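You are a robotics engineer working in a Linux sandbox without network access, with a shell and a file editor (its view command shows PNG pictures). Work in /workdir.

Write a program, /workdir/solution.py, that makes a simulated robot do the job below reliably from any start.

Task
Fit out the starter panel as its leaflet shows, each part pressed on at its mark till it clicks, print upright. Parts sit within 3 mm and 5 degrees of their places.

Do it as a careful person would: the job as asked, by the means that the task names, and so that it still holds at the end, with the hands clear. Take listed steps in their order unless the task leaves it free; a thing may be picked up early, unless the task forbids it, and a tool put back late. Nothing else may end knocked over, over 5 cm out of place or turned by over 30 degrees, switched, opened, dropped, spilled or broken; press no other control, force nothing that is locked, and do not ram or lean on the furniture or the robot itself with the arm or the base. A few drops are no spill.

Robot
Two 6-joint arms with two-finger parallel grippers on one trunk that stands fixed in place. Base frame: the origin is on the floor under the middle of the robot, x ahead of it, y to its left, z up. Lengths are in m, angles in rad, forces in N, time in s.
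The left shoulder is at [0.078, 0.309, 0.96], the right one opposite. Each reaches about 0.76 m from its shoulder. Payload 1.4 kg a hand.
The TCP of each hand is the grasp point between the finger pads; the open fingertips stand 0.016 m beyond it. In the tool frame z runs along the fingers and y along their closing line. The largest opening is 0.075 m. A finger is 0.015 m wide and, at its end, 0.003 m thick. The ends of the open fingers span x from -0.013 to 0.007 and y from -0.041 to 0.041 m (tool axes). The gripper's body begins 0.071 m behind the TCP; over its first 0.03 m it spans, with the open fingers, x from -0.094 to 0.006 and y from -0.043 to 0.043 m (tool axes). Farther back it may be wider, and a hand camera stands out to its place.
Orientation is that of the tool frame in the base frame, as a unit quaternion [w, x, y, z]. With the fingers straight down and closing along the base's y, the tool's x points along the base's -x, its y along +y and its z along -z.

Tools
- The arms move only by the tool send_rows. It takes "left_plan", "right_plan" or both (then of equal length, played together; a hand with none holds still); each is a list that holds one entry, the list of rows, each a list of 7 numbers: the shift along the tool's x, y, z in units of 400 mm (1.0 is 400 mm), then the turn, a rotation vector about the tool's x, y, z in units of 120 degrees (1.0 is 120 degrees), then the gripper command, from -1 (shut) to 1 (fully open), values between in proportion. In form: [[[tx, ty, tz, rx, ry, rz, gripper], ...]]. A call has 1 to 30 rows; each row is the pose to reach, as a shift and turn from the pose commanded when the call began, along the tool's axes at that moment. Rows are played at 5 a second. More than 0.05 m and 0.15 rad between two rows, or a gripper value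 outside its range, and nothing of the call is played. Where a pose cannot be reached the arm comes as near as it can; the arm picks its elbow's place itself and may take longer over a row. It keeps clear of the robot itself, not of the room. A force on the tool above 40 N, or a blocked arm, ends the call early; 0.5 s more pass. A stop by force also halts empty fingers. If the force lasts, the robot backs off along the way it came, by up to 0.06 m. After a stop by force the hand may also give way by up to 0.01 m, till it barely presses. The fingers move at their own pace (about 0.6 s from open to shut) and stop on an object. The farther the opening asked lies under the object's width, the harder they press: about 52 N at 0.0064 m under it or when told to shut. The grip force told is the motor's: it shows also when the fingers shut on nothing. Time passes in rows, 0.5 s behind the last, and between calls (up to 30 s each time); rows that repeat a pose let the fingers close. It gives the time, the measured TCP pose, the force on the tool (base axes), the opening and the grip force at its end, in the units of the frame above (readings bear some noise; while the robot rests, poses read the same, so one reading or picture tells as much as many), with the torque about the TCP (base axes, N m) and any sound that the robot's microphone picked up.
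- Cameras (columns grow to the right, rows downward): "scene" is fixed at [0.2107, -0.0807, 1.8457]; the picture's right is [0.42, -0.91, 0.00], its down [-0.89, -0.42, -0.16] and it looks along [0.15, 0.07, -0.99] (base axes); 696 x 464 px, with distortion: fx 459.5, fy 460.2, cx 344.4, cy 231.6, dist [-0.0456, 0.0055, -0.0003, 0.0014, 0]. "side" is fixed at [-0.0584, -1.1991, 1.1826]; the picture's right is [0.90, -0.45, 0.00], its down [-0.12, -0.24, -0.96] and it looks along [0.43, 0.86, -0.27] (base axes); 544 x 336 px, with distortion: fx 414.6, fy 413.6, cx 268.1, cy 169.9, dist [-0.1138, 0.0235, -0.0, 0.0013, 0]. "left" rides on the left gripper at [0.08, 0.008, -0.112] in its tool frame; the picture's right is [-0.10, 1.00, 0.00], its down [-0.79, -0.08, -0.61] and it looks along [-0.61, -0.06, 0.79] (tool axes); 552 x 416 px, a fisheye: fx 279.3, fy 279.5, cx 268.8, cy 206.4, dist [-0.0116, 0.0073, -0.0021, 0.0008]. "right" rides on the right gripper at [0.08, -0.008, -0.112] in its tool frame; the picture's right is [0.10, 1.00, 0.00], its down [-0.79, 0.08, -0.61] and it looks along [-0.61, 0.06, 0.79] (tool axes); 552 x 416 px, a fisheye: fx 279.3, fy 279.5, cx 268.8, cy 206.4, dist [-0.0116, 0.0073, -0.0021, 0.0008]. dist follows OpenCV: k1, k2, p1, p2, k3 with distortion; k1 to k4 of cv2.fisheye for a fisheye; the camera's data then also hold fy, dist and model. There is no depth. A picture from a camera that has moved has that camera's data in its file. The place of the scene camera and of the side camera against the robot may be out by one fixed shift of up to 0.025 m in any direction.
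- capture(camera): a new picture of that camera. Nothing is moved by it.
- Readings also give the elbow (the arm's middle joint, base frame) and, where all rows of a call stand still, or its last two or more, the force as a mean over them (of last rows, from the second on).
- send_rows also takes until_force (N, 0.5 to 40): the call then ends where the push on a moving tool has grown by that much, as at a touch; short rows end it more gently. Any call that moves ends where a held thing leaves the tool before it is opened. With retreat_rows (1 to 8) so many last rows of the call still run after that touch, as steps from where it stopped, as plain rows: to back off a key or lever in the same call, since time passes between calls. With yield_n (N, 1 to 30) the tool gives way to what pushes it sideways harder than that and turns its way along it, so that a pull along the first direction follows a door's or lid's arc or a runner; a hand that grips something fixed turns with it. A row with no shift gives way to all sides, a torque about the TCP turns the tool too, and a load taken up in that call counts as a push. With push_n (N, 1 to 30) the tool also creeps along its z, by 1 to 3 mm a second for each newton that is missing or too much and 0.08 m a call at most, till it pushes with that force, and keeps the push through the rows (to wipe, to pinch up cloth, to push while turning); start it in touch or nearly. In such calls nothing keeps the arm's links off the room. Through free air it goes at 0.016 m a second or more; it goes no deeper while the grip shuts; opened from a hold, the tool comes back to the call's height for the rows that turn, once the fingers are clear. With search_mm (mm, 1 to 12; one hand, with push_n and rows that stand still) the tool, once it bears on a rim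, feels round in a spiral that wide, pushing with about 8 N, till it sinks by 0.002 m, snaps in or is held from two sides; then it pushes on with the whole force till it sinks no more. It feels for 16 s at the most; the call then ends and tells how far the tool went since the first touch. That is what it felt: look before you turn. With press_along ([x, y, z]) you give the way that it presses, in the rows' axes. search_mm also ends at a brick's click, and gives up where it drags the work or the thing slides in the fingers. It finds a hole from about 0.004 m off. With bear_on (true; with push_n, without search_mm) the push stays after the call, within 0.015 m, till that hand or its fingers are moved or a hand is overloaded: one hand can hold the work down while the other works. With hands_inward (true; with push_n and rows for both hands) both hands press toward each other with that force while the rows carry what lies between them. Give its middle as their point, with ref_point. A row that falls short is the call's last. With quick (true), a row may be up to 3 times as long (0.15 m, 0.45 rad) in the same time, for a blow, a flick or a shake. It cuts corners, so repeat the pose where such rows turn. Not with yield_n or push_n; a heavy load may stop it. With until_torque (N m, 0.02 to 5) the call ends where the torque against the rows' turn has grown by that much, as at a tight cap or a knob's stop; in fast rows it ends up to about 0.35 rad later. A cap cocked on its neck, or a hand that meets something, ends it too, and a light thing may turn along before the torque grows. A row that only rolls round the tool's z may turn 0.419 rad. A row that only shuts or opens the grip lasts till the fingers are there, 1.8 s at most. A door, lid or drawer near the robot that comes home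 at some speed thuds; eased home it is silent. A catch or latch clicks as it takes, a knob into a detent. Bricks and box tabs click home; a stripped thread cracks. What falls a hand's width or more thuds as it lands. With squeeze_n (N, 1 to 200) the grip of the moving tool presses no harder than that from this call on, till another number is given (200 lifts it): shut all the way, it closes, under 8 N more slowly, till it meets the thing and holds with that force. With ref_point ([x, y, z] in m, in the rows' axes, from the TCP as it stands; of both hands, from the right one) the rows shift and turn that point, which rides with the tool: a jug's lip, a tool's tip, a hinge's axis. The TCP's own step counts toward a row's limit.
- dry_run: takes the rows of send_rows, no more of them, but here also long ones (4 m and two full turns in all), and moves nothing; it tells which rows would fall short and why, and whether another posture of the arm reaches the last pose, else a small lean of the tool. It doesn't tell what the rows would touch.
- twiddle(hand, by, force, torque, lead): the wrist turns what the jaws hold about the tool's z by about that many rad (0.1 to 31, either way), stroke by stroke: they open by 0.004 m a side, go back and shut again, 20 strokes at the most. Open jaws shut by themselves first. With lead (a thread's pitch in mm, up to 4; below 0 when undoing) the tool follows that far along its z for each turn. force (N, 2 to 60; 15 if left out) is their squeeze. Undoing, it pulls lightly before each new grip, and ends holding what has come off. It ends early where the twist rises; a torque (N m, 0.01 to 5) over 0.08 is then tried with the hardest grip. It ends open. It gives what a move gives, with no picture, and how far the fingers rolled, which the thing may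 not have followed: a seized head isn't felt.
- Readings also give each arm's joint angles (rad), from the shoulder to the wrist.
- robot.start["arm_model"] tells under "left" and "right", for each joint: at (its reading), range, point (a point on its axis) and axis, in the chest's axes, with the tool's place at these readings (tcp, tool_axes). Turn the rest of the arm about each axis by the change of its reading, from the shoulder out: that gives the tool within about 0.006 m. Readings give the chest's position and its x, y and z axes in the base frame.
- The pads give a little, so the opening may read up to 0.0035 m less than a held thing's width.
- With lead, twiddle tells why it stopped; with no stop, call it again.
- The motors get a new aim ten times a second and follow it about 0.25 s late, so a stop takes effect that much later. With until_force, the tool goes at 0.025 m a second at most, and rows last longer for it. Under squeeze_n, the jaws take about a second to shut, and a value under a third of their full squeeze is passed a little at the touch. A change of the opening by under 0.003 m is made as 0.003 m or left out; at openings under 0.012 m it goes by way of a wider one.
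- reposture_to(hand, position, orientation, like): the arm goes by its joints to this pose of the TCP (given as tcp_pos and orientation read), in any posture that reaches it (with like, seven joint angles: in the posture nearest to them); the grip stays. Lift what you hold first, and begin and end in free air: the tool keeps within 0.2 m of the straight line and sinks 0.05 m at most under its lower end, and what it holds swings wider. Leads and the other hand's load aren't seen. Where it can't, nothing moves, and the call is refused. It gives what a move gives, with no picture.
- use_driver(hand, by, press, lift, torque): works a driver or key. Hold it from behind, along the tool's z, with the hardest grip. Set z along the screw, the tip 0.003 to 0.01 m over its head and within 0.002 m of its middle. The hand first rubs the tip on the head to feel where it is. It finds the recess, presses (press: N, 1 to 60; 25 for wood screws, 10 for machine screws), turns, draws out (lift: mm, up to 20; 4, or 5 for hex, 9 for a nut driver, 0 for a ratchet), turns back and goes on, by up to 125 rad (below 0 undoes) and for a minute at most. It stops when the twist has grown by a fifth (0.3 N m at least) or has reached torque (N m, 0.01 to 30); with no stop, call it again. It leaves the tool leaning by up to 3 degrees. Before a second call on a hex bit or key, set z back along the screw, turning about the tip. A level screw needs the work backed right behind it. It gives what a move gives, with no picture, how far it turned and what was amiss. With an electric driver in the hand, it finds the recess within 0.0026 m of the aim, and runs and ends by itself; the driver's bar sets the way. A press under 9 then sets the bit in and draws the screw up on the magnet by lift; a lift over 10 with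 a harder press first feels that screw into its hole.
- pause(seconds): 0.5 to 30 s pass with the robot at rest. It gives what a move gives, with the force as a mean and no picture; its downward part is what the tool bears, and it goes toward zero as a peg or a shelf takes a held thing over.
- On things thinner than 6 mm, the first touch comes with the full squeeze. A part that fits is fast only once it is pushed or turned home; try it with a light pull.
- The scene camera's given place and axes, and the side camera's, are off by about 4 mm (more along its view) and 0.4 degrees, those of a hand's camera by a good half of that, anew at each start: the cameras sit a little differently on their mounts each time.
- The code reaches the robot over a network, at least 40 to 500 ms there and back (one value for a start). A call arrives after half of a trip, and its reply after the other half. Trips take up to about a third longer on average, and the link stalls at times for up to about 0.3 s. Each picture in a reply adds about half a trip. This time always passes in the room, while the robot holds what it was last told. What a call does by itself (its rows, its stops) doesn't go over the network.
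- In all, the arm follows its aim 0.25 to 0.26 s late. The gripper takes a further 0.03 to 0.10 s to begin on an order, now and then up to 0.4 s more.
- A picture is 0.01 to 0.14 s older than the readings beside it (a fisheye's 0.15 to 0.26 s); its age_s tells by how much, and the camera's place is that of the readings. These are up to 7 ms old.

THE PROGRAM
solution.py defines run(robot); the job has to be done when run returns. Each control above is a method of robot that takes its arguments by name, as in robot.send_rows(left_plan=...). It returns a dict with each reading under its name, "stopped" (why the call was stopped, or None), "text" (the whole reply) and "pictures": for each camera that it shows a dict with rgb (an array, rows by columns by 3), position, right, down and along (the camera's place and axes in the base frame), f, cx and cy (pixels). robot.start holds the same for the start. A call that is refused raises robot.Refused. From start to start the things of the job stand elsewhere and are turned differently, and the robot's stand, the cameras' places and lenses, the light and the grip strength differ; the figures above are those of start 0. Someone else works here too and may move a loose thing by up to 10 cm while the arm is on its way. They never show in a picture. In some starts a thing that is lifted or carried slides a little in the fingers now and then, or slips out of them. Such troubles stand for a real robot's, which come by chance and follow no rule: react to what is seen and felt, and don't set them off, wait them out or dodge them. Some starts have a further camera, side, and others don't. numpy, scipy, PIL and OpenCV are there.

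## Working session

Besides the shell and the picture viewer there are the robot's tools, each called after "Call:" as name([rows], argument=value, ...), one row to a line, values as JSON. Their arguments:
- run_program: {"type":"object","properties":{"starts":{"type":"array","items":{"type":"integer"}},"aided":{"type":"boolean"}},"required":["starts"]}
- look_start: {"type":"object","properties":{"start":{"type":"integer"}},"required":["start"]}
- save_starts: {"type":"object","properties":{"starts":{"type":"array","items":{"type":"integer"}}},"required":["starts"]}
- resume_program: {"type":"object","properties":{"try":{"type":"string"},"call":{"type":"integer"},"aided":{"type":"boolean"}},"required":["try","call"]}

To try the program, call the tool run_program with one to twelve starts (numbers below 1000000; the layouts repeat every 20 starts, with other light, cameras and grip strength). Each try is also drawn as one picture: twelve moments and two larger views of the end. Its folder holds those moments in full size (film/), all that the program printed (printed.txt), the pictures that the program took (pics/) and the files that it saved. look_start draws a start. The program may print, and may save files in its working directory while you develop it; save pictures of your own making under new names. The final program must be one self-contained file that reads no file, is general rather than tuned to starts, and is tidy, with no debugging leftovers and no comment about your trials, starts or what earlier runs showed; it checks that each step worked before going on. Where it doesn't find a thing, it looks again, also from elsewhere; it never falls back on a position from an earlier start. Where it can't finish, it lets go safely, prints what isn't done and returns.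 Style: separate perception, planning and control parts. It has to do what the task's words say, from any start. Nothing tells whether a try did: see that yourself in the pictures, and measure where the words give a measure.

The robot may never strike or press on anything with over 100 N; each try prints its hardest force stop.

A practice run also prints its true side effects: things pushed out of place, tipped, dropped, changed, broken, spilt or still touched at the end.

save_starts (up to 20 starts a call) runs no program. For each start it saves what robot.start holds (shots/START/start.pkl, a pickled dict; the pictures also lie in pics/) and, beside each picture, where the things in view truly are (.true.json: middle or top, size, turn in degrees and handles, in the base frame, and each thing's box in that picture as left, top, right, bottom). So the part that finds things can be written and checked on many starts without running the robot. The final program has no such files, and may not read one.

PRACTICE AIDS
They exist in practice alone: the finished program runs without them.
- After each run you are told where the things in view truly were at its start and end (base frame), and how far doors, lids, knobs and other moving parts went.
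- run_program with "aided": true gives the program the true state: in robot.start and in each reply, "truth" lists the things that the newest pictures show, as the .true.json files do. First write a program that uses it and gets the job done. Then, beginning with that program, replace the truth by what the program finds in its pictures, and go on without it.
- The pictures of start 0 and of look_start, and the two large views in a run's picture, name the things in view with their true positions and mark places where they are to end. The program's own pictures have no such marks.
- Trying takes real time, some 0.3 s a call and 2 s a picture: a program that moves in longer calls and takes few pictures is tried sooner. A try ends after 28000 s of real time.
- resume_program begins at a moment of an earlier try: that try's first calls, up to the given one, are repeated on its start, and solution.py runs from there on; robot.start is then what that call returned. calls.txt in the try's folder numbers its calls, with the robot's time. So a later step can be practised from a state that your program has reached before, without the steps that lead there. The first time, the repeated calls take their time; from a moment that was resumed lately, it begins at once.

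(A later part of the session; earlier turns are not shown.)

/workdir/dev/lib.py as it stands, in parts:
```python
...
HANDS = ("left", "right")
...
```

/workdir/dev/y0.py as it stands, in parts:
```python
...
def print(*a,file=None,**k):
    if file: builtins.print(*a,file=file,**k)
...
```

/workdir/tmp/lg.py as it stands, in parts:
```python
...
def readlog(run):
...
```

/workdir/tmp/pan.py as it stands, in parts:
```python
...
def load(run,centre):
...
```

```bash
cd /workdir; grep -E "^STEP|SETBACK|!!|DEAD|RELOC|then" runs/025_start120/out.txt | sed -e 's/^.*SETBACK/  SETBACK/; s/^.*!!/  !!/; s/^.*   then/   then/; s/  */ /g' | cut -c1-210 | grep -v "snap" | head -150
```

```text
STEP 0 wide breaker left down cost 21.2 at [-196.8 154.7 16. ] up [ 1. 0. -0.2] z [ 0.2 0.5 -0.8] pad [22. 0. 62.7] y [-0. -1. -0.] # 76 cpu 17 min 2
 SETBACK the wide breaker doesn't show in the hand as it was taken
STEP 0 wide breaker left down cost 12.8 at [-185.8 68.8 18.6] up [1. 0. 0.] z [ 0.2 -0.2 -1. ] pad [22. 35.5 23. ] y [0. 0. 1.] # 109 cpu 18 min 3
 then False 24.6 [-192.6 25.3 18.7] z [ 0.2 -0.1 -1. ]
STEP 0 wide breaker left down cost 21.2 at [-181.4 55.1 18.6] up [1. 0. 0.] z [ 0.1 0.2 -1. ] pad [17. 0. 56.6] y [-0. -1. -0.] # 131 cpu 22 min 3
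 then False 18.8 [-214.7 72.6 18.7] z [ 0.2 -0.1 -1. ]
STEP 0 wide breaker right down cost 15.3 at [-179.6 55.8 18.8] up [ 1. 0. -0.] z [-0.7 0.2 -0.7] pad [22. 0. 62.7] y [0. 1. 0.] # 151 cpu 24 min 4
 then False 9.6 [285. 15. -7.8] z [-0.6 0.4 -0.7]
STEP 0 wide breaker right press cost 6.9 at [283.4 12. 29.5] up [ 0. -0. 1.] z [-0.4 0.2 -0.9] pad [ 0. 0. 62.7] y [0. 1. 0.] # 178 cpu 25 min 5
 then True 5.7 [-57.8 72. 0.4] z [-0.5 -0. -0.9]
STEP 1 narrow breaker left down cost 18.6 at [-325.3 -55.4 29.9] up [-0. 0. 1.] z [-0.1 0. -1. ] pad [-4.3 0. 56.6] y [0. 1. 0.] # 251 cpu 29 min 8
 then False 17.6 [-135. -30. -7.8] z [-0.1 0. -1. ]
STEP 1 narrow breaker right down cost 14.8 at [-137.7 -33.1 29.1] up [ 0. -0. 1.] z [-0.4 0.1 -0.9] pad [ 4.3 0. 62.7] y [ 0. -1. -0.] # 273 cpu 34 min 9
 then False 10.7 [285. 15. -7.8] z [-0.3 0.2 -0.9]
STEP 1 narrow breaker right press cost 7.4 at [284.5 11.2 29.6] up [-0. -0. 1.] z [-0.3 0.2 -0.9] pad [ 4.3 0. 62.7] y [0. 1. 0.] # 295 cpu 37 min 9
 then True 5.3 [-22. 72. 0.4] z [-0.4 0. -0.9]
 SETBACK something is in the way of the right hand
STEP 1 narrow breaker right press cost 9.7 at [222.7 -34.7 29.6] up [-0. 0. 1.] z [-0.6 0.2 -0.8] pad [ 4.3 0. 62.7] y [0. 1. 0.] # 358 cpu 40 min 11
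 then True 7.6 [-22. 72. 0.4] z [-0.6 0. -0.8]
STEP 2 narrow breaker left down cost 12.0 at [-325.3 65.1 29.1] up [-0. 0. 1.] z [-0. 0. -1.] pad [ 0. 0. 56.6] y [0. 1. 0.] # 418 cpu 42 min 14
 then False 10.7 [-135. -30. -7.8] z [-0. 0. -1.]
STEP 2 narrow breaker right press cost 7.6 at [-137. -33.7 29. ] up [0. 0. 1.] z [-0.4 -0.1 -0.9] pad [ 4.3 0. 62.7] y [0. 1. 0.] # 440 cpu 44 min 15
 then True 5.0 [-3.8 72. 0.4] z [-0.4 0. -0.9]
STEP 3 timer left down cost 16.4 at [-267.8 65.1 27.3] up [-0. 0. 1.] z [-0. 0. -1.] pad [ 0. 0. 56.3] y [ 0. -1. 0.] # 522 cpu 47 min 18
 then False 15.5 [-270. -75. -7.8] z [-0. -0. -1.]
STEP 3 timer right down cost 12.5 at [-273. -79.6 27.7] up [-0. 0. 1.] z [-0. 0.7 -0.7] pad [ 0. -30.5 36.3] y [1. 0. 0.] # 543 cpu 50 min 19
 then False 9.9 [315. -75. -7.8] z [-0.5 0.5 -0.7]
STEP 3 timer right press cost 6.7 at [309.2 -80.3 27.8] up [ 0. -0. 1.] z [-0.2 -0.2 -1. ] pad [ 6.4 0. 56.3] y [0. 1. 0.] # 567 cpu 51 min 19
 then True 4.4 [16.7 72. 0.4] z [-0.3 -0. -1. ]
STEP 4 relay socket left down cost 18.5 at [-367.3 -76.4 7.4] up [0. 0. 1.] z [ 0. 0. -1.] pad [ 0. -19.5 13.2] y [-1. -0. 0.] # 681 cpu 62 min 24
 then False 17.5 [-165. 45. -7.8] z [-0. 0. -1.]
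STEP 4 relay socket right down cost 17.3 at [-165.8 40.7 6.5] up [-0. 0. 1.] z [-0.4 0.3 -0.9] pad [ 0. -19.5 13.2] y [-1. -0. -0.] # 701 cpu 68 min 26
 SETBACK the relay socket can't be taken that way after all
STEP 4 relay socket right down cost 17.7 at [-165.6 40.2 6.9] up [0. 0. 1.] z [-0.3 0.4 -0.9] pad [ 0. -19.5 13.2] y [-1. -0. -0.] # 720 cpu 72 min 26
 then False 9.2 [285. 15. -7.8] z [ 0.2 0.4 -0.9]
STEP 4 relay socket right press cost 5.1 at [283.2 9.9 6.4] up [ 0. -0. 1.] z [-0.1 0. -1. ] pad [ 0. 0. 13.2] y [0. 1. 0.] # 751 cpu 73 min 27
 then True 4.2 [41.8 72. 0.4] z [-0.2 0. -1. ]
STEP 5 end stop right press cost 7.9 at [265.1 -94.7 8. ] up [0. 0. 1.] z [ 0. 0. -1.] pad [ 4.8 0. 19.4] y [0. 1. 0.] # 790 cpu 77 min 29
 then True 5.7 [60.7 72. 0.4] z [-0. -0. -1.]
STEP 6 contactor left press cost 3.7 at [-184.8 -55.2 32. ] up [-0. -0. 1.] z [-0. -0. -1.] pad [ 0. 0. 63.9] y [-1. -0. 0.] # 833 cpu 79 min 31
 then True 3.0 [-61.8 -72. 0.4] z [-0. -0. -1.]
STEP 7 overload relay right press cost 5.0 at [179.7 80.2 28.7] up [-0. 0. 1.] z [-0.4 0. -0.9] pad [ 0. 0. 58.9] y [0. 1. 0.] # 867 cpu 81 min 32
 then True 3.8 [-16.2 -72. 0.4] z [-0.4 -0. -0.9]
 SETBACK the panel isn't where it was
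f1.4 f1.0 RELOCATE [-4.4 3.4 -1.3 -4.6 2.3 17.6]
 RELOCATE [-5.2 3. -1.1 -6.4 -1.9 16.1]
STEP 7 overload relay right press cost 5.7 at [275.1 -21. 29. ] up [0. 0. 1.] z [ 0.1 0. -1. ] pad [12.9 0. 58.9] y [ 0. -1. -0.] # 966 cpu 84 min 37
 then True 3.6 [-16.2 -72. 0.4] z [-0.1 0. -1. ]
 SETBACK something is in the way of the right hand
STEP 7 overload relay right press cost 6.7 at [257.6 -22.3 28.4] up [-0. -0. 1.] z [ 0. -0.1 -1. ] pad [17.9 0. 65.5] y [ 0. -1. 0.] # 997 cpu 86 min 38
 SETBACK the grey terminal near the overload relay isn't where it was
STEP 7 overload relay right press cost 7.3 at [257.6 -22.7 28.8] up [0. 0. 1.] z [-0.1 0.4 -0.9] pad [ 0. 0. 58.9] y [ 0. -1. -0.] # 1054 cpu 118 min 40
 then True 5.2 [-16.2 -72. 0.4] z [-0.4 -0. -0.9]
STEP 8 grey terminal right down cost 15.2 at [ 149.3 -169.2 -1.8] up [-1. 0. 0.] z [ 0.4 0.7 -0.6] pad [-3.6 0. 26.3] y [ 0. -1. 0.] # 1097 cpu 138 min 42
 then True 7.1 [ 12.9 -72. 0.4] z [-0.6 0. -0.8]
STEP 9 grey terminal right down cost 17.7 at [143.1 -80. -1.6] up [-1. -0. 0.] z [-0. 0. -1.] pad [-5.9 0. 24.3] y [0. 0. 1.] # 1151 cpu 152 min 44
 SETBACK the green terminal near the grey terminal isn't where it was
STEP 9 grey terminal right down cost 19.1 at [143.1 -80. -1.4] up [-1. -0. 0.] z [-0. 0. -1.] pad [-5.9 0. 24.3] y [ 0. -0. -1.] # 1208 cpu 196 min 46
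 then False 17.1 [281.8 25.5 -1.9] z [ 0. -0. -1.]
STEP 9 grey terminal right down cost 14.6 at [297.9 12.8 -1.8] up [-1. 0. -0.] z [-0.7 0.4 -0.6] pad [-3.6 0. 26.3] y [ 0. -1. 0.] # 1233 cpu 218 min 47
 then True 7.9 [ 25.5 -72. 0.4] z [-0.6 0. -0.8]
STEP 10 grey terminal right down cost 19.5 at [143.8 -1.9 -1.5] up [-1. -0. -0.] z [-0. 0. -1.] pad [-5.9 0. 16. ] y [-0. -1. 0.] # 1262 cpu 230 min 49
 then False 17.0 [281.8 25.5 -1.9] z [-0. 0. -1.]
STEP 10 grey terminal right down cost 14.6 at [298.4 11.4 -1.4] up [-1. -0. -0.] z [-0.7 0.4 -0.6] pad [-3.6 0. 26.3] y [ 0. -1. 0.] # 1281 cpu 245 min 50
 then True 7.8 [ 38.1 -72. 0.4] z [-0.6 0. -0.8]
STEP 11 blue terminal right down cost 16.8 at [ 295.3 -146.7 -1.9] up [-1. -0. 0.] z [-0. -0.1 -1. ] pad [-5.9 0. 21.1] y [0. 1. 0.] # 1355 cpu 251 min 53
 then False 15.3 [281.8 25.5 -1.9] z [-0.1 0.1 -1. ]
STEP 11 blue terminal right down cost 13.0 at [301.3 10.9 -1.9] up [-1. 0. 0.] z [-0.6 0.4 -0.7] pad [-5.9 0. 26.3] y [ 0. -1. 0.] # 1376 cpu 256 min 54
 then False 7.3 [ 300. -150. -7.8] z [-0.7 0.2 -0.7]
STEP 11 blue terminal right press cost 4.7 at [ 279.4 -162.9 13.5] up [-0. 0. 1.] z [ 0.1 -0.1 -1. ] pad [ 5.9 0. 21.1] y [0. 1. 0.] # 1397 cpu 257 min 55
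 SETBACK the blue terminal isn't where it was
STEP 11 blue terminal right press cost 4.7 at [ 278.4 -163.8 12.8] up [-0. -0. 1.] z [-0.1 0. -1. ] pad [-5.9 0. 21.2] y [ 0. -1. 0.] # 1410 cpu 259 min 55
 SETBACK the blue terminal isn't where it was
STEP 11 blue terminal right press cost 5.4 at [ 278.4 -163.7 13.3] up [-0. 0. 1.] z [-0.1 0. -1. ] pad [ 5.9 0. 26.3] y [0. 1. 0.] # 1422 cpu 260 min 55
 SETBACK the blue terminal isn't where it was
STEP 11 blue terminal right press cost 5.5 at [ 278.8 -163.3 13.6] up [-0. -0. 1.] z [ 0.1 -0.1 -1. ] pad [-5.9 0. 26.3] y [ 0. -1. -0.] # 1438 cpu 261 min 55
 then True 2.7 [ 50.7 -72. 0.4] z [ 0.1 -0. -1. ]
STEP 12 green terminal right down cost 17.2 at [228. -61.3 -2.5] up [-1. -0. -0.] z [-0. -0.1 -1. ] pad [-5.9 0. 21.1] y [0. 1. 0.] # 1474 cpu 266 min 57
 then False 15.6 [ 265.2 -142.8 -1.9] z [-0.1 0. -1. ]
STEP 12 green terminal right down cost 13.3 at [ 284.5 -154.9 -1.7] up [-1. -0. 0.] z [-0.7 0.2 -0.7] pad [-5.9 0. 26.3] y [ 0. -1. 0.] # 1494 cpu 271 min 57
 then False 7.6 [ 285. -150. -7.8] z [-0.7 0.2 -0.7]
STEP 12 green terminal right press cost 4.6 at [ 268.4 -160.7 13.3] up [ 0. -0. 1.] z [ 0.1 -0. -1. ] pad [ 5.9 0. 21.1] y [0. 1. 0.] # 1516 cpu 272 min 58
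 SETBACK the green terminal isn't where it was
STEP 12 green terminal right press cost 4.7 at [ 267.1 -161.6 12.7] up [0. 0. 1.] z [-0. 0. -1.] pad [-3.6 0. 21.1] y [ 0. -1. 0.] # 1529 cpu 273 min 58
 then True 2.9 [ 63.3 -72. 0.4] z [-0. 0. -1.]
STEP 13 end stop right down cost 25.8 at [373.4 -64.3 -8.5] up [-1. 0.2 -0.1] z [ 0.4 -0.4 -0.8] pad [-4.8 0. 19.4] y [0. 0. 1.] # 1568 cpu 282 min 60
 then False 18.5 [ 300. -121.2 16.1] z [-0.7 -0. -0.7]
 SETBACK the end stop didn't stay as it was set down
STEP 13 end stop right down cost 22.7 at [ 264.2 -117.9 -3.7] up [-1. -0. 0.] z [ 0. 0. -1.] pad [-4.7 0. 19.4] y [0. 1. 0.] # 1598 cpu 300 min 61
 then False 20.8 [ 316.2 -105. -3. ] z [-0. 0. -1.]
STEP 13 end stop right press cost 18.6 at [ 301.6 -109.2 -3.6] up [-1. -0. -0.] z [ 0.7 -0. -0.7] pad [-4.8 0. 22.9] y [ 0. -1. 0.] # 1617 cpu 311 min 62
 then True 12.2 [ 74.6 -72. 0.4] z [-0.7 -0. -0.7]
STEP 14 contact block right down cost 26.2 at [202.3 186.9 43.4] up [-0. 1. -0.3] z [ 0. 0.7 -0.7] pad [ 0. 13.5 11.9] y [1. 0. 0.] # 1671 cpu 318 min 64
 SETBACK the contact block can't be taken that way after all
 DEAD END
STEP 14 contact block right down cost 18.8 at [209.5 171.9 5.2] up [ 1. 0. -0.] z [ 0. 0.5 -0.9] pad [12.5 0. 11.9] y [-0. -1. -0.] # 1787 cpu 381 min 67
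 SETBACK the contact block isn't where it was
 DEAD END
STEP 14 contact block right press cost 4.5 at [406.5 16.9 -1.2] up [ 0. -0. 1.] z [ 0. 0.1 -1. ] pad [ 0. 0. 19.3] y [0. 1. 0.] # 1902 cpu 431 min 70
 SETBACK the contact block isn't where it was
STEP 14 contact block right press cost 4.5 at [414.6 29.6 -0.3] up [0. 0. 1.] z [ 0. 0.1 -1. ] pad [ 0. 0. 19.3] y [ 0. -1. -0.] # 1921 cpu 434 min 71
 then True 3.4 [-61.8 -72. 74.4] z [-0.1 -0. -1. ]
 SETBACK the contact block didn't click
STEP 14 contact block right press cost 4.7 at [224.4 -37.6 7.5] up [0. 0. 1.] z [ 0. -0. -1.] pad [ 0. 0. 11.9] y [1. 0. 0.] # 2059 cpu 437 min 76
 then True 4.5 [-61.8 -72. 74.4] z [ 0. -0. -1.]
STEP 15 orange relay right down cost 17.2 at [255.4 112. 2.6] up [-1. 0. 0.] z [-0.2 0.1 -1. ] pad [ 0. 3.8 20.5] y [0. 0. 1.] # 2089 cpu 440 min 77
 SETBACK something is in the way of the right hand
 DEAD END
STEP 15 orange relay right down cost 17.1 at [255.4 112.4 2.1] up [-1. 0. -0.] z [-0.3 0.1 -1. ] pad [ 0. 3.8 20.5] y [0. 0. 1.] # 2210 cpu 479 min 80
 SETBACK the orange relay can't be taken that way after all
 DEAD END
```

```bash
cd /workdir && grep -n -B7 "SETBACK something" runs/025_start120/out.txt | sed -e 's/  */ /g' | cut -c1-260; cat tmp/lg.py; cat tmp/sh.py
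```

```text
98- F12 [ 1.9 1.3 8.7 -20.4 2.6 -2.6]
99- F18 [ 4.2 -0.8 -1.9 -35.2 -0.8 -4.7]
100- F25 [ 3.2 -2.4 -3.3 -37.7 0.6 0.8]
101- F31 [ 2.2 -3. -4. -37.8 5.8 8. ]
102- #339 m0.79 e2.5 stuck [ 7.5 -0.3 -1.1 -30.1 -12.2 14.3] bias 0.0
103-f2.8 #341 m0.83 e0.9 load ['0.78', '0.79', '0.79'] [ 0. -0.1 -0.2 -3.8 2.5 0.8]
104- goal [-0.2 0. 0. 0. 0. 0. ] leeway 0.1
105:f3.1 2.8 11.1 10.4 10.0 9.5 SETBACK something is in the way of the right hand
--
354-f0.9 1.0 #971 m0.98 e1.1 confirm overload relay 0.68 moved 0.1 0.1
355-f1.6 1.6 gap 41.8 of 42.0
356-f1.6 #975 m0.98 e0.8 load ['0.79', '0.79', '0.79'] [-0.4 0.2 0.1 -1.2 -0.8 2. ]
357- then True 3.6 [-16.2 -72. 0.4] z [-0.1 0. -1. ]
358-f3.0 #978 m0.60 e5.7 load ['0.73', '0.73', '0.73'] [ 0. -0.1 -0. 0.1 7.6 -1.3]
359- goal [-0.3 0. 0. 0. 0. 0. ] leeway 0.4
360-f6.7 7.5 8.7 8.2 7.8 #983 m0.55 e5.9 at [ 8.6 -1.8 -1.8 -15. -19.2 4.8] 9.0
361:f12.0 14.3 15.2 SETBACK something is in the way of the right hand
--
797- !! 2085 {'heard': 'snap'} None
798- F31 [-0.6 0.3 -3.6 9.8 3.3 -1.3]
799- click at [ -1.9 0. -24.7]
800-f1.4 #2089 m0.70 e0.8 confirm contact block 0.63 moved 1.0 1.1
801- SEATED contact block [ 0.5 1. -0.5 -12.1 -25.1 3136.8]
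802-STEP 15 orange relay right down cost 17.2 at [255.4 112. 2.6] up [-1. 0. 0.] z [-0.2 0.1 -1. ] pad [ 0. 3.8 20.5] y [0. 0. 1.] # 2089 cpu 440 min 77
803-f16.9 #2091 m0.53 e1.1 confirm orange relay 0.85 moved 4.2 1.9
804:f6.9 6.9 5.0 6.7 6.3 5.0 6.0 SETBACK something is in the way of the right hand
from sv import *
def readlog(run):
    import glob
    L=[]
    for name in sorted(glob.glob(f'/workdir/runs/{run}/log*.pkl')):
        with open(name,'rb') as f:
            while True:
                try: L.append(pickle.load(f))
                except (EOFError,pickle.UnpicklingError): break
    return L
def view(l):
    p=dict(l['rep']['pictures']); p['rgb']=cv2.imdecode(p['rgb'],1); v=View(p,l['T']); v.block_hand(l['tool'],l['gap']); v.l=l
    v.cast=colour_cast(v,[PANEL,BOARD,TABLE]+parts(l)); return v
def parts(l):
    P=[]
    for k,T,s,f in l['parts']:
        p=Part(KIND[k],T); p.step=min(STEPS,key=lambda st:np.linalg.norm(st.seat[:3,3]-T[:3,3])) if s else None; p.facing=f; P.append(p)
    return P
def scene(l):
    S=Scene(); S.parts=parts(l); S.leaflet=None if l['leaflet'] is None else Body(LEAFLET,l['leaflet']); return S
def cals(l):
    C={}
    for h,(v,b,m) in l['cal'].items():
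        c=Calibration(Kinematics(h),b,m); c.values=v; C[h]=c
    return C
def img(l): return cv2.imdecode(l['rep']['pictures']['rgb'],1)
from lg import *
# usage: run n[,n...] : pictures with overlay of load (or all parts)
def pic(l,ov=True,crop=None,scale=1):
    v=view(l); P=parts(l); B=[P[l['load']]] if l['load'] is not None else P
    if crop is None: crop=(0,0,552,416)
    if ov and B: return overlay(v,B,[PANEL]+[p for p in P if p not in B],crop,scale)
    x,y,w,h=crop; return cv2.resize(img(l)[y:y+h,x:x+w],None,fx=scale,fy=scale,interpolation=cv2.INTER_CUBIC)
if __name__=='__main__':
    ims=[];lab=[]; crop=None; scale=1; cols=3
    for a in sys.argv[1:]:
        if a=='z': crop=(156,110,240,240); scale=1.6; cols=4; continue
        if 'start' in a: L=readlog(a); continue
        for n in a.split(','):
            ov=not n.endswith('r'); n=int(n.strip('r'))
            while 'T' not in L[n]: n+=1
            ims.append(pic(L[n],ov,crop,scale)); lab.append(n)
    mont(ims,min(cols,len(ims)),labels=lab)
```

```bash
cd /workdir && ls runs/024_start120/pics | wc -l; ls runs/024_start120/pics | tail -8; ls runs/024_start136/pics | wc -l;  ls runs/024_start136/pics | tail -4; cat runs/024_start136/pics/$(ls runs/024_start136/pics | grep json | tail -1)
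```

```text
740
980_right.json
980_right.png
991_right.json
991_right.png
996_right.json
996_right.png
998_right.json
998_right.png
462
946_right.json
946_right.png
952_right.json
952_right.png
{"position": [0.384, -0.3365, 0.9548], "right": [-0.5297, 0.8464, -0.0556], "down": [0.6325, 0.4377, 0.6391], "along": [0.5652, 0.3033, -0.7672], "f": 279.3, "cx": 268.8, "cy": 206.4, "fy": 279.5, "dist": [-0.0116, 0.0073, -0.0021, 0.0008], "model": "fisheye", "age_s": 0.209}
```

```bash
cd /workdir && sed -n 86,108p runs/025_start120/out.txt | sed -e 's/  */ /g' | cut -c1-200; echo ...; sed -n 296,352p runs/025_start120/out.txt | sed -e 's/  */ /g' | cut -c1-160; cd tmp && python sh.py 025_start120 341,349,978,983,2091,2099 && ls -t *.png | head -2
```

```text
f1.0 #298 m0.82 e1.3 confirm narrow breaker 0.80 moved 0.5 0.3
f1.6 1.6 #300 m0.77 e1.6 confirm narrow breaker 0.85 moved 0.2 0.3
f2.1 2.1 1.9 0.9 gap 44.3 of 44.6
f1.0 #306 m0.80 e0.9 load ['0.85', '0.87', '0.87'] [ 0.5 0.2 -0.1 6.6 2.5 -8.9]
 then True 5.3 [-22. 72. 0.4] z [-0.4 0. -0.9]
f2.7 #308 m0.82 e0.9 load ['0.77', '0.78', '0.78'] [-0.1 0. 0.1 -0.4 -3.8 0.2]
 goal [-0.2 0. 0. 0. 0. 0. ] leeway 0.1
f3.4 3.3 5.2 2.0 #312 m0.80 e1.3 at [ 1.1 1. 1.1 0.8 -22.3 1.5] 2.1
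f3.9 1.8 3.9 1.1 0.7 0.9 0.8 1.0 #320 m0.80 e0.8 at [ -0.4 -1.1 -1.5 -15.4 2. 0.6] 0.9
1.0 0.7 0.7 0.9 1.0 1.1 1.8 #327 m0.81 e0.4 at [-0.1 1.7 4.5 -3. 1.7 9. ] 1.3
1.3 0.9 0.5 #330 m0.81 e1.2 at [ 0.4 -0.7 -2.6 -18. -1.4 1.3] 0.8
 low [ 1. -0.4 4.3 -22.2 -0.8 0.9]
 F12 [ 1.9 1.3 8.7 -20.4 2.6 -2.6]
 F18 [ 4.2 -0.8 -1.9 -35.2 -0.8 -4.7]
 F25 [ 3.2 -2.4 -3.3 -37.7 0.6 0.8]
 F31 [ 2.2 -3. -4. -37.8 5.8 8. ]
 #339 m0.79 e2.5 stuck [ 7.5 -0.3 -1.1 -30.1 -12.2 14.3] bias 0.0
f2.8 #341 m0.83 e0.9 load ['0.78', '0.79', '0.79'] [ 0. -0.1 -0.2 -3.8 2.5 0.8]
 goal [-0.2 0. 0. 0. 0. 0. ] leeway 0.1
f3.1 2.8 11.1 10.4 10.0 9.5 SETBACK something is in the way of the right hand
f2.5 #349 m0.81 e1.2 load ['0.72', '0.72', '0.72'] [ 0.1 0. -0.2 -1.2 -0.2 0.1]
f3.6 f1.3 1.4 #352 m0.79 e1.7 at [-1. -0.4 1.6 -1.4 0.8 1.8] 1.9
f1.9 #358 m0.77 e0.6 confirm narrow breaker 0.82 moved 0.6 1.5
...
 SEATED end stop [ 0.6 -0. -0.2 -1.8 0.7 -6.7]
STEP 6 contactor left press cost 3.7 at [-184.8 -55.2 32. ] up [-0. -0. 1.] z [-0. -0. -1.] pad [ 0. 0. 63.9] y [-1. -0. 0.] # 833 cpu 79 min 31
f1.4 f3.7 #837 m0.83 e1.0 confirm contactor 0.77 moved 0.3 1.2
f1.2 1.3 #839 m0.83 e1.5 confirm contactor 0.83 moved 0.4 0.4
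f1.9 2.0 1.5 gap 44.6 of 44.8
f1.8 #844 m0.82 e2.3 load ['0.83', '0.83', '0.83'] [-0. 0. -0.5 0.5 -0.2 3.1]
 then True 3.0 [-61.8 -72. 0.4] z [-0. -0. -1.]
f3.4 #846 m0.84 e1.5 load ['0.80', '0.80', '0.80'] [ 0.2 0.1 -0.4 -0.4 -1.6 1.2]
 goal [-0.3 0. 0. 0. 0. 0. ] leeway 0.3
f7.7 7.8 4.6 2.0 #850 m0.86 e1.7 at [-1.2 -0.4 0.1 4.2 -1.4 1.9] 1.2
f4.1 2.5 1.2 0.8 0.9 0.9 #856 m0.86 e1.0 at [-0.3 -1. -1.2 -4. 0.8 0.6] 0.6
 low [-0.1 -0.1 5. -6.3 3.3 1.1]
 F12 [ 0. -0.1 6.3 -4.9 1.2 0.8]
 F18 [-0.2 -0.6 2.9 -7.7 3.8 0.8]
 F25 [ -0.8 -1.4 2.3 -10.5 4.7 1.1]
 !! 863 {'heard': 'snap'} None
 F31 [ -1.1 -1.6 -0.8 -12. 5.2 1.5]
 click at [ -0.1 0.1 -24.7]
f1.1 #867 m0.85 e0.8 confirm contactor 0.73 moved 0.5 0.3
 SEATED contactor [-0.1 0.5 -0.2 1.4 3.2 -4.1]
STEP 7 overload relay right press cost 5.0 at [179.7 80.2 28.7] up [-0. 0. 1.] z [-0.4 0. -0.9] pad [ 0. 0. 58.9] y [0. 1. 0.] # 867 cpu 81 min 32
f1.9 f6.0 #871 m0.82 e0.9 confirm overload relay 0.80 moved 1.7 2.3
f2.9 2.8 #873 m0.81 e1.2 confirm overload relay 0.77 moved 0.4 0.6
f3.8 3.7 3.6 3.5 3.4 gap 41.8 of 42.0
f4.7 #880 m0.83 e1.7 load ['0.71', '0.71', '0.71'] [ -0.5 0.1 -0.4 -7.4 -19.9 -13.8]
 then True 3.8 [-16.2 -72. 0.4] z [-0.4 -0. -0.9]
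f4.4 #882 m0.72 e1.3 load ['0.64', '0.59', '0.63'] [-0.2 0.1 -0.1 -7.4 -2.9 -4.9]
 goal [-0.3 0. 0. 0. 0. 0. ] leeway 0.4
f4.3 4.2 3.6 3.4 3.9 4.3 3.4 3.6 2.5 #891 m0.77 e0.7 at [ 1.1 2.3 1.1 12.3 0. 0.9] 2.8
f5.1 5.3 5.3 5.3 5.3 #896 m0.76 e0.7 at [ 5.5 0.8 -0.5 -3.1 -6.9 -8.4] 5.6
5.5 5.5 5.6 5.4 #900 m0.77 e0.8 at [ 5.6 0.9 -0.8 -3.6 -8.4 -9.8] 5.7
5.6 5.7 5.7 5.7 #904 m0.78 e0.6 at [ 5.5 0.9 -0.8 -4.2 -8.2 -9.7] 5.6
 low [ 6.5 0.4 4.9 -12.5 -11.6 -9.8]
 F12 [ 6.9 1. 5.8 -10.6 -10.5 -11.3]
 #909 m0.78 e1.1 stuck [ 5.4 0.7 6.3 -10. -6.7 -9.3] bias 0.0
f3.8 #911 m0.71 e1.3 load ['0.68', '0.68', '0.50'] [-0. -0. 0.2 -2.3 0.1 1.4]
 goal [-0.3 0. 0. 0. 0. 0. ] leeway 0.4
f3.4 3.5 2.9 2.6 2.0 #916 m0.76 e0.7 at [ 1.3 2. 2.4 3.9 -4.4 -7.3] 3.4
f5.5 5.5 5.4 5.4 5.3 #921 m0.76 e0.9 at [ 6.6 0.2 -1.3 -9.1 -8.7 -13.5] 6.5
f6.2 6.5 6.5 6.4 6.6 #926 m0.77 e0.6 at [ 6.5 0.2 -1.2 -8.2 -8.5 -11.9] 6.4
f6.0 6.2 6.4 6.3 6.4 #931 m0.77 e0.4 at [ 6.4 0.2 -1.5 -8.2 -11.2 -12.4] 6.3
 low [ 7.2 0.3 5.2 -13.5 -12.2 -12.5]
 F12 [ 6. 1.4 5.9 -12.7 -11.2 -13.4]
 F18 [ 3.7 -0.4 4.6 -16.7 -6.6 -9.3]
 F25 [ 2.8 -0.2 2.4 -15.1 -2.5 -5.9]
 F31 [ 2.3 -3. -0.6 -19.7 0.3 1.3]
 #940 m0.79 e1.1 stuck [ 5. 0.8 -0.1 -9.2 -10.7 -4.7] bias 0.0
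f8.9 #942 m0.54 e14.1 load ['0.68', '0.69', '0.57'] [ 0.2 -0.1 -0.2 8. 1.1 8.5]
 goal [-0.3 0. 0. 0. 0. 0. ] leeway 0.4
f2.6 3.1 1.8 #945 m0.31 e0.0 SETBACK the panel isn't where it was
f1.4 f1.0 RELOCATE [-4.4 3.4 -1.3 -4.6 2.3 17.6]
 RELOCATE [-5.2 3. -1.1 -6.4 -1.9 16.1]
f0.7 #951 m0.46 e21.4 load ['0.57', '0.58', '0.68'] [ 0.7 0.1 0. 6.8 19.8 -2.8]
f3.4 f3.4 3.9 2.8 2.5 1.9 #958 m0.93 e11.3 at [ 12.9 -0.3 1.9 -16.2 -1.4 29. ] 13.1
f1.3 1.1 #960 m0.98 e2.3 at [ 2.2 -1.6 1. 12.3 6.3 -4.4] 2.9
f0.8 #966 m0.99 e1.2 confirm overload relay 0.81 moved 0.8 0.4
STEP 7 overload relay right press cost 5.7 at [275.1 -21. 29. ] up [0. 0. 1.] z [ 0.1 0. -1. ] pad [12.9 0. 58.9] y [ 0. -1. -0.] # 966 cpu 84 min 37
a.png
ends023.png
```

```bash
cd /workdir/tmp && cat tr.py | head -40; cat t2.py | head -40; python sh.py 025_start120 873,880,896,896r,983,2091
```

```text
from lg import *
np.set_printoptions(precision=1,formatter={'float':lambda x:'%5.1f'%x})
def trace(L,a,b,seat):
    last=None
    for l in L[:b]:
        if 'T' in l: last=l
        if l['n']<a or last is None or last['load'] is None: continue
        h=last['cam']; c=cals(last)[h]; T=last['parts'][last['load']][1]
        if 'T' in l: print(l['n'],'   seen',(T[:3,3]-seat[:3,3])*1000); continue
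        r=l['rep']; q=np.delete(r[h+'_joint angles'],2)
        T=last['tool']@inverse(c.tool(last['q']))@c.tool(q)@inverse(last['tool'])@T
        print(l['n'],'f' if 'follow' in l else 'n' if 'nudge' in l else ' ',' read',(T[:3,3]-seat[:3,3])*1000,'F',np.array(r[h+'_wrist_force']),'dq',((q-last['q'])*1000).round().astype(int),r.get('heard',''),(r['stopped'] or '')[:50])
if __name__=='__main__':
    L=readlog(sys.argv[1])
    for s in sys.argv[2:]:
        a,b,k=map(int,s.split(',')); trace(L,a,b,STEPS[k][1]); print()
from lg import *
import q3,q4
for s in sys.argv[1:]:
    L=readlog(s); W=q4.world(L); print(s)
    for a in q3.attempts('../runs/'+s):
        st=STEPS[a['step']]
        if a['step']==16: continue
        n=a['n']; o=[]
        for l in L[n:n+18]:
            r=l['rep']; tr=[t for t in r.get('truth',[]) if NAMES.get(t['name']) is st.kind]
            if not tr: continue
            d,t=min([(apply(inverse(W),t['centre'])-apply(st.seat,st.kind.shape.middle),t) for t in tr],key=lambda x:np.linalg.norm(x[0][:2]))
            h={'L':'left','R':'right'}[a['hand']]
            if 'T' in l and l['n']>n: break
            if 'T' in l: continue
            o.append('%.0f@%.0f%s'%(d[2]*1000+.3,r[h+'_wrist_force'][2],'*'+r['heard'] if r.get('heard') else ''))
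        print('%2d%s'%(a['step'],a['hand']),n,' '.join(o),'| x%.1f t%s'%(d[0]*1000,t.get('tilt')),'ok' if a['ok'] else 'no')
```

View /workdir/tmp/a.png

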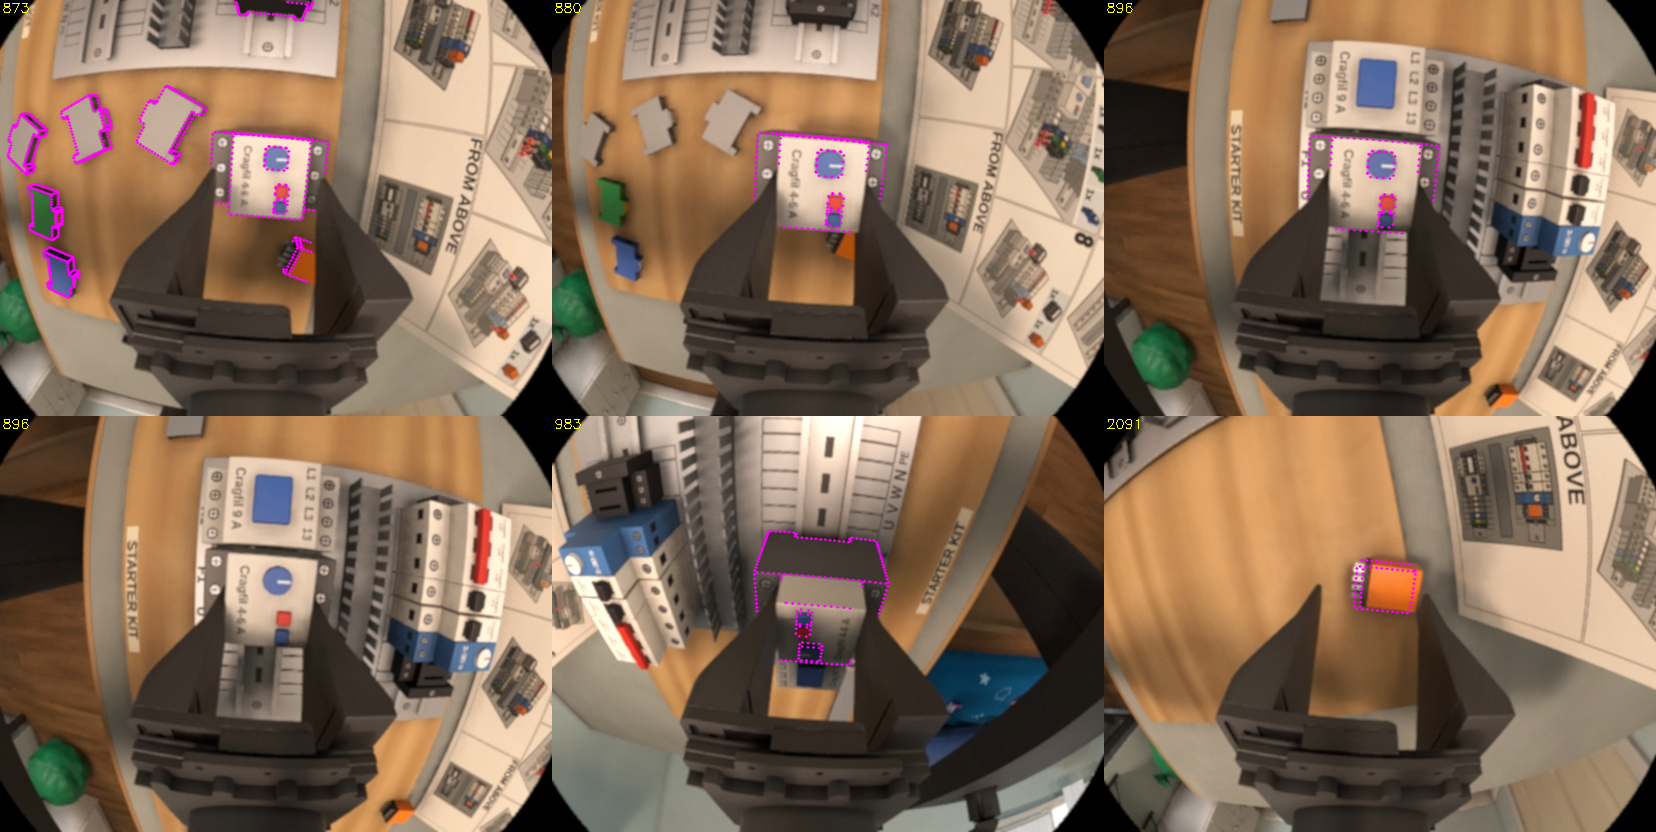

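```bash
cd /workdir/tmp && cat > u1.py <<'E'
from lg import *
np.set_printoptions(formatter={'float':lambda x:'%6.1f'%x})
L=readlog(sys.argv[1])
for s in sys.argv[2:]:
  a,b=map(int,s.split(','))
  for l in L[a:b]:
    k='follow' if 'follow' in l else 'nudge' if 'nudge' in l else None
    if not k: 
        if l['kind']!='capture': print(l['n'],l['kind'])
        continue
    h,q0,q1,aim,q=l[k]
    print(l['n'],k[0],'want',(q1-q0)*1000,'miss',(q-q1)*1000,'aim-q',(aim-q)*1000,'F',np.array(l['rep'][h+'_wrist_force']).round(0))
E
python u1.py 025_start120 868,905 340,348
```

```text
868 f want [-1220.3 -916.1  724.4   38.0   29.4 -612.3] miss [  -2.1    2.9   -9.1   11.4    4.4   -5.1] aim-q [  -0.3  -18.2   21.6   -1.2    8.6   -8.9] F [   5.0    3.0    4.0]
869 reposture_to
870 f want [ 518.0 1068.0 -853.8  -21.5 -420.2 1471.3] miss [   4.1   13.2   -4.2  -14.3    1.8    2.6] aim-q [  -0.8   10.9  -12.6    7.0  -15.9    8.7] F [ -11.0    1.0   -1.0]
872 f want [   8.4   26.9   52.7  -66.4   35.5   10.6] miss [  -3.9    6.8  -16.7   12.6   -0.4   -0.6] aim-q [   7.1   17.2   24.8  -19.3    9.6   11.8] F [  -0.0    0.0    2.0]
874 f want [   9.9   12.9   48.8  -70.1   13.2    8.3] miss [  -6.7    3.2   -3.6   10.4   -4.1   -0.1] aim-q [   9.9   20.8   11.6  -17.1   13.3   11.3] F [   7.0   -2.0    4.0]
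875 n want [   6.9    0.0    0.0   -9.4    0.0    0.0] miss [  -6.9   -3.8    2.8    7.9   -1.7    0.1] aim-q [  10.1    1.7   -7.2  -14.6   -0.5   -1.4] F [  12.0   -3.0    2.0]
876 n want [   9.3    0.0    0.0   -9.5    9.7    0.0] miss [  -8.9   -0.4    1.4    8.2   -8.6   -0.1] aim-q [  14.7   -1.7   -5.8  -17.5   17.8   -1.3] F [   6.0   -2.0    1.0]
877 n want [   8.6    0.0    0.0   -9.4    7.4    0.0] miss [  -8.4    0.4   -1.6    9.7   -7.2   -0.8] aim-q [  16.6   -2.5   -2.7  -21.5   18.8   -0.5] F [   7.0   -2.0    1.0]
878 send_rows
879 f want [   0.3  -37.2 -126.5  165.1    0.1    0.3] miss [  -0.4  -12.2    5.5   -4.0    0.6    1.5] aim-q [  -1.7  -31.5  -30.6   16.7  -26.6   -1.5] F [  -2.0    0.0   -5.0]
881 f want [ 455.9 -349.7 1078.1 -773.7  -31.3  443.4] miss [  -0.5   -8.4    1.9   -3.8  -10.9    4.2] aim-q [   3.3  -26.0    1.5  -20.2  -30.3    6.7] F [   7.0    2.0   -3.0]
883 f want [  17.9   89.3   26.9 -108.2    5.3   15.7] miss [  -5.7  -11.5    7.2   -3.4   -4.2    0.6] aim-q [   8.5   19.7   -4.2  -20.4   -8.0   10.0] F [   1.0   -2.0    1.0]
884 n want [  19.1    0.0    0.0    0.0   28.4   18.0] miss [  -7.6   -2.7   -0.2    1.1   -2.9    0.1] aim-q [  10.4  -10.5   -9.1  -15.2   -8.6   10.6] F [   1.0   -1.0   -3.0]
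885 n want [   0.0    9.0    0.0   -4.9  -12.9  -10.8] miss [  -2.3   -5.7   -0.2    1.8    9.6   -1.1] aim-q [  -0.7   13.8   -9.1  -26.0  -49.9  -13.3] F [  -2.0   -0.0   -1.0]
886 n want [  11.1    0.0    0.0    0.0    8.2    7.9] miss [  -8.5   -3.2    0.5   -0.3   -3.3    0.2] aim-q [  11.4  -10.1   -9.9  -13.8   -5.6   10.6] F [   3.0   -1.0   -2.0]
887 n want [  -1.5    9.0    0.0    0.0  -16.2   -5.4] miss [  -5.0   -6.3    0.5   -0.5    7.3   -2.8] aim-q [  -6.3   16.9   -9.8  -13.0  -50.3  -11.6] F [  -2.0    1.0    2.0]
888 n want [  14.7    0.0    0.0    0.0   11.6    8.6] miss [  -7.6   -1.6   -0.8    1.2   -2.3   -1.7] aim-q [  12.9  -11.6   -8.6  -15.3   -6.7   12.5] F [   2.0   -1.0   -2.0]
889 n want [  -5.1    9.6    0.0   -4.0  -23.1  -10.4] miss [  -4.2   -0.9   -0.4   -0.7    7.3   -1.4] aim-q [  -7.0   14.1   -8.9  -23.1  -50.6  -13.0] F [  -3.0   -1.0    1.0]
890 n want [   8.0    0.0    0.0    0.0    0.0    0.0] miss [  -5.7   -1.2   -0.0   -0.6   -1.9   -1.8] aim-q [  11.1  -12.0   -9.4  -13.2  -24.3   -0.0] F [   2.0   -2.0   -3.0]
892 f want [  11.4   25.6  -13.1   -6.0   -2.9   14.0] miss [  -9.5   -1.4    1.9    5.9    2.9   -8.0] aim-q [  12.3    9.6  -23.5  -30.0  -39.5   18.6] F [  -7.0   -5.0    1.0]
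893 n want [  12.4    0.0    0.0   -7.9    0.0   10.2] miss [ -12.5   -0.6   -0.2    8.2   -0.2  -10.3] aim-q [  15.3  -12.7   -9.2  -32.4  -26.0   20.9] F [  -2.0   -4.0   -3.0]
894 n want [  12.3    0.0    0.0   -7.9    0.0   10.2] miss [ -12.3   -0.2    0.1    8.2   -0.3   -7.3] aim-q [  17.6  -13.2   -9.5  -35.1  -25.9   20.4] F [  -1.0   -3.0   -2.0]
895 n want [  12.2    0.0    0.0   -8.3    0.0    7.2] miss [ -11.5   -0.0   -0.2    8.2    1.7   -7.2] aim-q [  19.4  -13.3   -9.2  -37.8  -27.8   22.9] F [   1.0   -4.0   -1.0]
897 n want [  12.7    0.0    0.0   -9.2    0.0    4.9] miss [ -12.8   -0.1    0.0    9.4   -0.2   -4.9] aim-q [  15.6  -13.2   -9.4  -33.6  -25.9   15.6] F [   2.0   -1.0   -1.0]
898 n want [  12.6    0.0    0.0   -9.4    0.0    4.8] miss [ -12.6    0.1    0.0    9.3    0.3   -4.8] aim-q [  17.9  -13.4   -9.5  -36.3  -26.5   18.0] F [   1.0   -3.0   -2.0]
899 n want [  12.8    0.0    0.0   -9.3    0.0    4.9] miss [ -11.9    0.2    0.1    9.2    0.5   -1.0] aim-q [  19.7  -13.5   -9.6  -38.8  -26.6   16.6] F [   1.0   -4.0   -2.0]
901 n want [  12.8    0.0    0.0   -8.8    0.0    4.0] miss [ -12.9    0.1   -0.0    8.7    0.4   -4.9] aim-q [  15.7  -13.4   -9.4  -32.9  -26.6   15.5] F [   1.0   -3.0   -1.0]
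902 n want [  13.1    0.0    0.0   -8.6    0.0    4.5] miss [ -13.1   -0.1   -0.1    8.7   -0.1   -4.5] aim-q [  18.4  -13.2   -9.4  -35.6  -26.0   17.7] F [  -0.0   -4.0   -2.0]
903 n want [  13.1    0.0    0.0   -8.6    0.0    4.5] miss [ -13.0    0.0    0.0    8.6   -0.1   -3.6] aim-q [  20.8  -13.4   -9.5  -38.3  -25.9   19.2] F [   1.0   -3.0   -2.0]
340 f want [  -6.3 -127.4   55.0   37.0   -1.5    9.2] miss [  -1.7   17.5  -41.9   24.4    1.9    1.3] aim-q [  -6.4  -50.9   39.7  -13.2  -18.7    8.7] F [  14.0    4.0   -1.0]
342 f want [   9.1   25.9   87.4 -113.3    3.9    8.7] miss [  -4.0   13.2  -19.9   11.5   -2.9   -3.1] aim-q [   6.9    7.4   18.6  -21.7    3.3   13.0] F [   2.0    0.0    2.0]
343 n want [   0.0    0.0    0.0    0.0  -11.0   -6.8] miss [  -1.0   -3.9  -27.5   12.0    4.3    2.8] aim-q [  -1.6   -2.7   13.4  -11.3  -29.1  -16.3] F [ -13.0   -3.0   -2.0]
344 n want [   6.2    0.0   28.6  -10.0    9.1    6.6] miss [  -4.5    1.6  -32.4   13.9    1.9   -4.5] aim-q [   7.4   -8.2   30.7  -23.8   -1.3   14.5] F [   2.0   -0.0    0.0]
345 n want [   0.0    0.0   33.9  -16.0  -13.3    0.0] miss [  -1.3    0.8  -30.5   12.8   -0.2   -0.6] aim-q [  -1.3   -7.4   31.4  -25.1  -24.5   -1.2] F [  -6.0   -1.0    0.0]
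346 n want [   5.8    0.0   24.2   -7.3   11.6    4.6] miss [  -4.7   -0.5  -24.1    7.3    0.1   -4.1] aim-q [  10.1   -6.1   27.4  -22.2    0.5   16.5] F [  -3.0   -2.0    0.0]
347 send_rows
```

```bash
cd /workdir/tmp && cat > u2.py <<'E'
from lg import *
import glob,os
np.set_printoptions(formatter={'float':lambda x:'%5.1f'%x})
def moves(run):
    f='/workdir/tmp/cache_mv_%s.pkl'%run
    if os.path.exists(f): return pickle.load(open(f,'rb'))
    L=readlog(run); M=[]
    for l in L:
        k='follow' if 'follow' in l else 'nudge' if 'nudge' in l else None
        if k:
            h,q0,q1,aim,q=l[k]; M.append(dict(n=l['n'],k=k,h=h,q0=q0,q1=q1,aim=aim,q=q,held=l.get('held'),tq=l.get('tq'),F=np.array(l['rep'][h+'_wrist_force']),clock=l['rep']['clock']))
        elif l['kind']=='reposture_to': M.append(dict(n=l['n'],k='re',h=None))
    pickle.dump(M,open(f,'wb')); return M
if __name__=='__main__':
  for run in sys.argv[1:]:
    M=moves(run)
    for h in HANDS:
        out=[]
        for k,lo,hi in (('follow',0.2,9),('follow',0.0,0.2),('nudge',0,1)):
            S=[m for m in M if m['h']==h and m['k']==k and lo<np.abs(m['q1']-m['q0']).max()<hi and not np.any(m['tq'])]
            W=np.array([m['q1']-m['q0'] for m in S]); E=np.array([m['q']-m['q1'] for m in S])
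            out.append(np.array([np.median((E[:,j]*np.sign(W[:,j]))[np.abs(W[:,j])>0.006]) for j in range(6)])*1000)
        print(run[4:],h[0],'big',out[0],'small',out[1],'nudge',out[2])
E
python u2.py 025_start120 025_start136 $(ls ../runs | grep ^022)
```

```text
start120 l big [  1.1  -1.0  -1.5   0.9   0.7   2.3] small [ -0.3  -1.0  -4.3  -3.1   0.5   3.9] nudge [ -4.3  -8.1  -7.5  -4.5  -4.0  -2.0]
start120 r big [  1.2  -0.7  -1.3   0.6   0.6   1.9] small [ -1.8   0.6  -1.8  -1.7  -0.3   1.7] nudge [ -6.2  -4.2  -7.5  -5.2  -3.8  -1.4]
start136 l big [  1.3   0.0   0.4   0.6   1.0   1.8] small [ -3.0   0.2  -0.0   0.8  -1.7   4.3] nudge [ -2.7  -5.1  -6.1  -1.4  -2.6   2.1]
start136 r big [  1.0   0.5   0.6   2.0   0.9   2.0] small [ -1.4  -0.9  -1.3  -0.3   0.6   2.7] nudge [ -4.7  -5.7  -2.1  -1.2  -4.7  -0.4]
start61 l big [  0.6   0.2  -0.8   0.3   0.7   1.3] small [ -0.4  -0.0   1.3  -1.1  -0.8   2.0] nudge [ -5.0  -6.3   2.5  -4.7  -2.9  -0.2]
start61 r big [  0.8  -0.5  -0.9   1.0   0.8   2.0] small [ -1.9  -2.4   0.1  -0.1  -1.4   2.3] nudge [ -5.4  -5.8  -6.0  -2.9  -4.5  -1.5]
start62 l big [  1.6   0.4   0.3   1.0   1.7   1.6] small [  0.4   1.0  -1.3   0.1   0.5   0.2] nudge [ -2.0  -7.0   nan  -4.7  -1.3  -0.5]
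start62 r big [  1.1   0.2  -1.6  -0.9   0.7   0.3] small [  0.3  -0.9  -0.1   0.6  -2.6   2.7] nudge [ -1.9  -4.9  11.4  -4.6  -5.2  -0.3]
start64 l big [  1.1  -0.8  -1.3  -0.1   0.5   2.1] small [  0.0   0.0   0.2   1.2  -1.5   3.3] nudge [ -4.4  -7.1   3.7  -2.2  -2.6  -1.0]
start64 r big [  1.3  -1.4  -0.8   0.3   0.1   1.9] small [ -1.1   1.6   1.1   0.5   0.0   0.5] nudge [ -4.3  -2.2  -4.0   0.2  -4.0  -2.7]
start66 l big [  0.6  -0.6  -0.3  -0.9   1.5   2.1] small [ -1.2  -1.5   0.0   0.2  -0.2   1.2] nudge [ -4.0  -6.2  -1.5  -2.3  -2.8  -0.6]
start66 r big [ -1.0  -0.8   1.7   0.6   0.8   1.1] small [ -1.1  -2.0  -1.1   0.0  -0.1   2.7] nudge [ -3.8  -5.3  -4.6  -6.0  -1.8  -0.8]
start67 l big [  1.5  -0.2  -0.0   0.9   1.0   1.5] small [ -0.7  -0.7  -0.1  -0.5   0.1   3.0] nudge [ -4.6  -5.9  -3.3  -2.0  -3.2  -0.1]
start67 r big [  2.6  -1.1   0.1   2.1   1.6   2.0] small [ -1.5  -1.6  -3.5  -0.8  -7.3   0.9] nudge [ -4.2  -4.6   nan  -3.6  -4.2   3.0]
start69 l big [  2.2  -0.1  -1.1   0.3   1.1   2.9] small [ -1.8   0.8  -1.1  -1.8  -0.9   4.3] nudge [ -2.8  -4.8   2.0  -2.7  -1.6   0.3]
start69 r big [  0.2  -1.2  -0.6   0.9   0.6   2.1] small [ -0.3  -1.3  -1.0   0.9   1.5   3.7] nudge [ -3.9  -4.2   3.9  -5.9  -3.0  -1.3]
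start70 l big [  1.4   1.3  -1.3  -2.0   0.2   2.4] small [ -0.4   1.5  -1.4  -2.0   1.3   4.4] nudge [ -2.8  -3.8 -20.8  -6.5  -2.0   0.5]
start70 r big [  2.0   0.3  -0.8  -0.2   0.7   1.9] small [ -1.0  -0.4  -0.2  -0.5   0.5   3.1] nudge [ -2.4  -4.8  -5.9  -2.8  -2.7  -1.2]
start72 l big [  0.4  -0.8   1.4  -0.8   1.0   0.1] small [ -0.4  -0.9   2.7   0.1   1.9   3.1] nudge [ -6.0  -6.7   3.0  -4.3  -2.7  -0.8]
start72 r big [  1.6   0.5  -1.3   0.7   0.3   1.9] small [ -1.3  -0.7   0.6   0.3  -0.5   0.7] nudge [ -4.8  -6.5   0.8  -5.6  -1.5   0.4]
start76 l big [  1.7   0.2  -0.2  -0.5   0.6   2.0] small [  0.1  -0.5  -1.4  -1.8  -0.8   2.2] nudge [ -3.3  -5.1  -1.3  -0.3  -3.6  -1.3]
start76 r big [  0.8  -1.8  -2.1  -0.7   0.7   1.3] small [ -1.2   0.6  -0.9  -1.0  -0.9   2.5] nudge [ -2.2  -5.0  -1.0  -5.1  -4.8  -0.5]
start83 l big [  1.1  -0.2  -1.2   0.8   1.0   1.9] small [  0.3  -0.6  -0.5  -0.2   0.4   3.1] nudge [ -3.9  -5.7 -10.3  -4.6  -2.0  -0.1]
start83 r big [  1.9  -1.8  -1.4   0.4  -0.2   1.2] small [ -1.1  -1.6  -1.2  -0.1  -1.0   3.2] nudge [ -4.7  -6.3   4.6  -4.0  -1.8  -0.7]
start85 l big [  0.7   0.9  -0.6  -1.6   2.0   1.7] small [  0.2  -0.3  -0.1   0.2  -0.4   1.4] nudge [ -3.4  -5.7   0.6  -3.1  -2.6  -0.6]
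start85 r big [  2.2  -2.1  -0.2   0.7   0.9   2.0] small [ -0.1  -1.4  -0.8   0.5  -0.9   2.4] nudge [ -5.4  -3.4 -14.8  -1.4  -1.7  -1.0]
start88 l big [  2.2   0.2   0.5   1.3   0.6   2.6] small [ -1.0  -0.6   0.5  -0.4  -0.4   2.5] nudge [ -5.4  -7.1  -2.0  -2.0  -2.6  -0.5]
start88 r big [  1.5  -0.9  -0.2   0.7   0.5   3.0] small [ -1.6  -1.0  -0.1   0.3   0.3   1.6] nudge [ -4.8  -6.5   2.6  -1.8  -2.3   0.5]
numpy/_core/fromnumeric.py:3860: RuntimeWarning: Mean of empty slice.
  return _methods._mean(a, axis=axis, dtype=dtype,
numpy/_core/_methods.py:144: RuntimeWarning: invalid value encountered in scalar divide
  ret = ret.dtype.type(ret / rcount)
```

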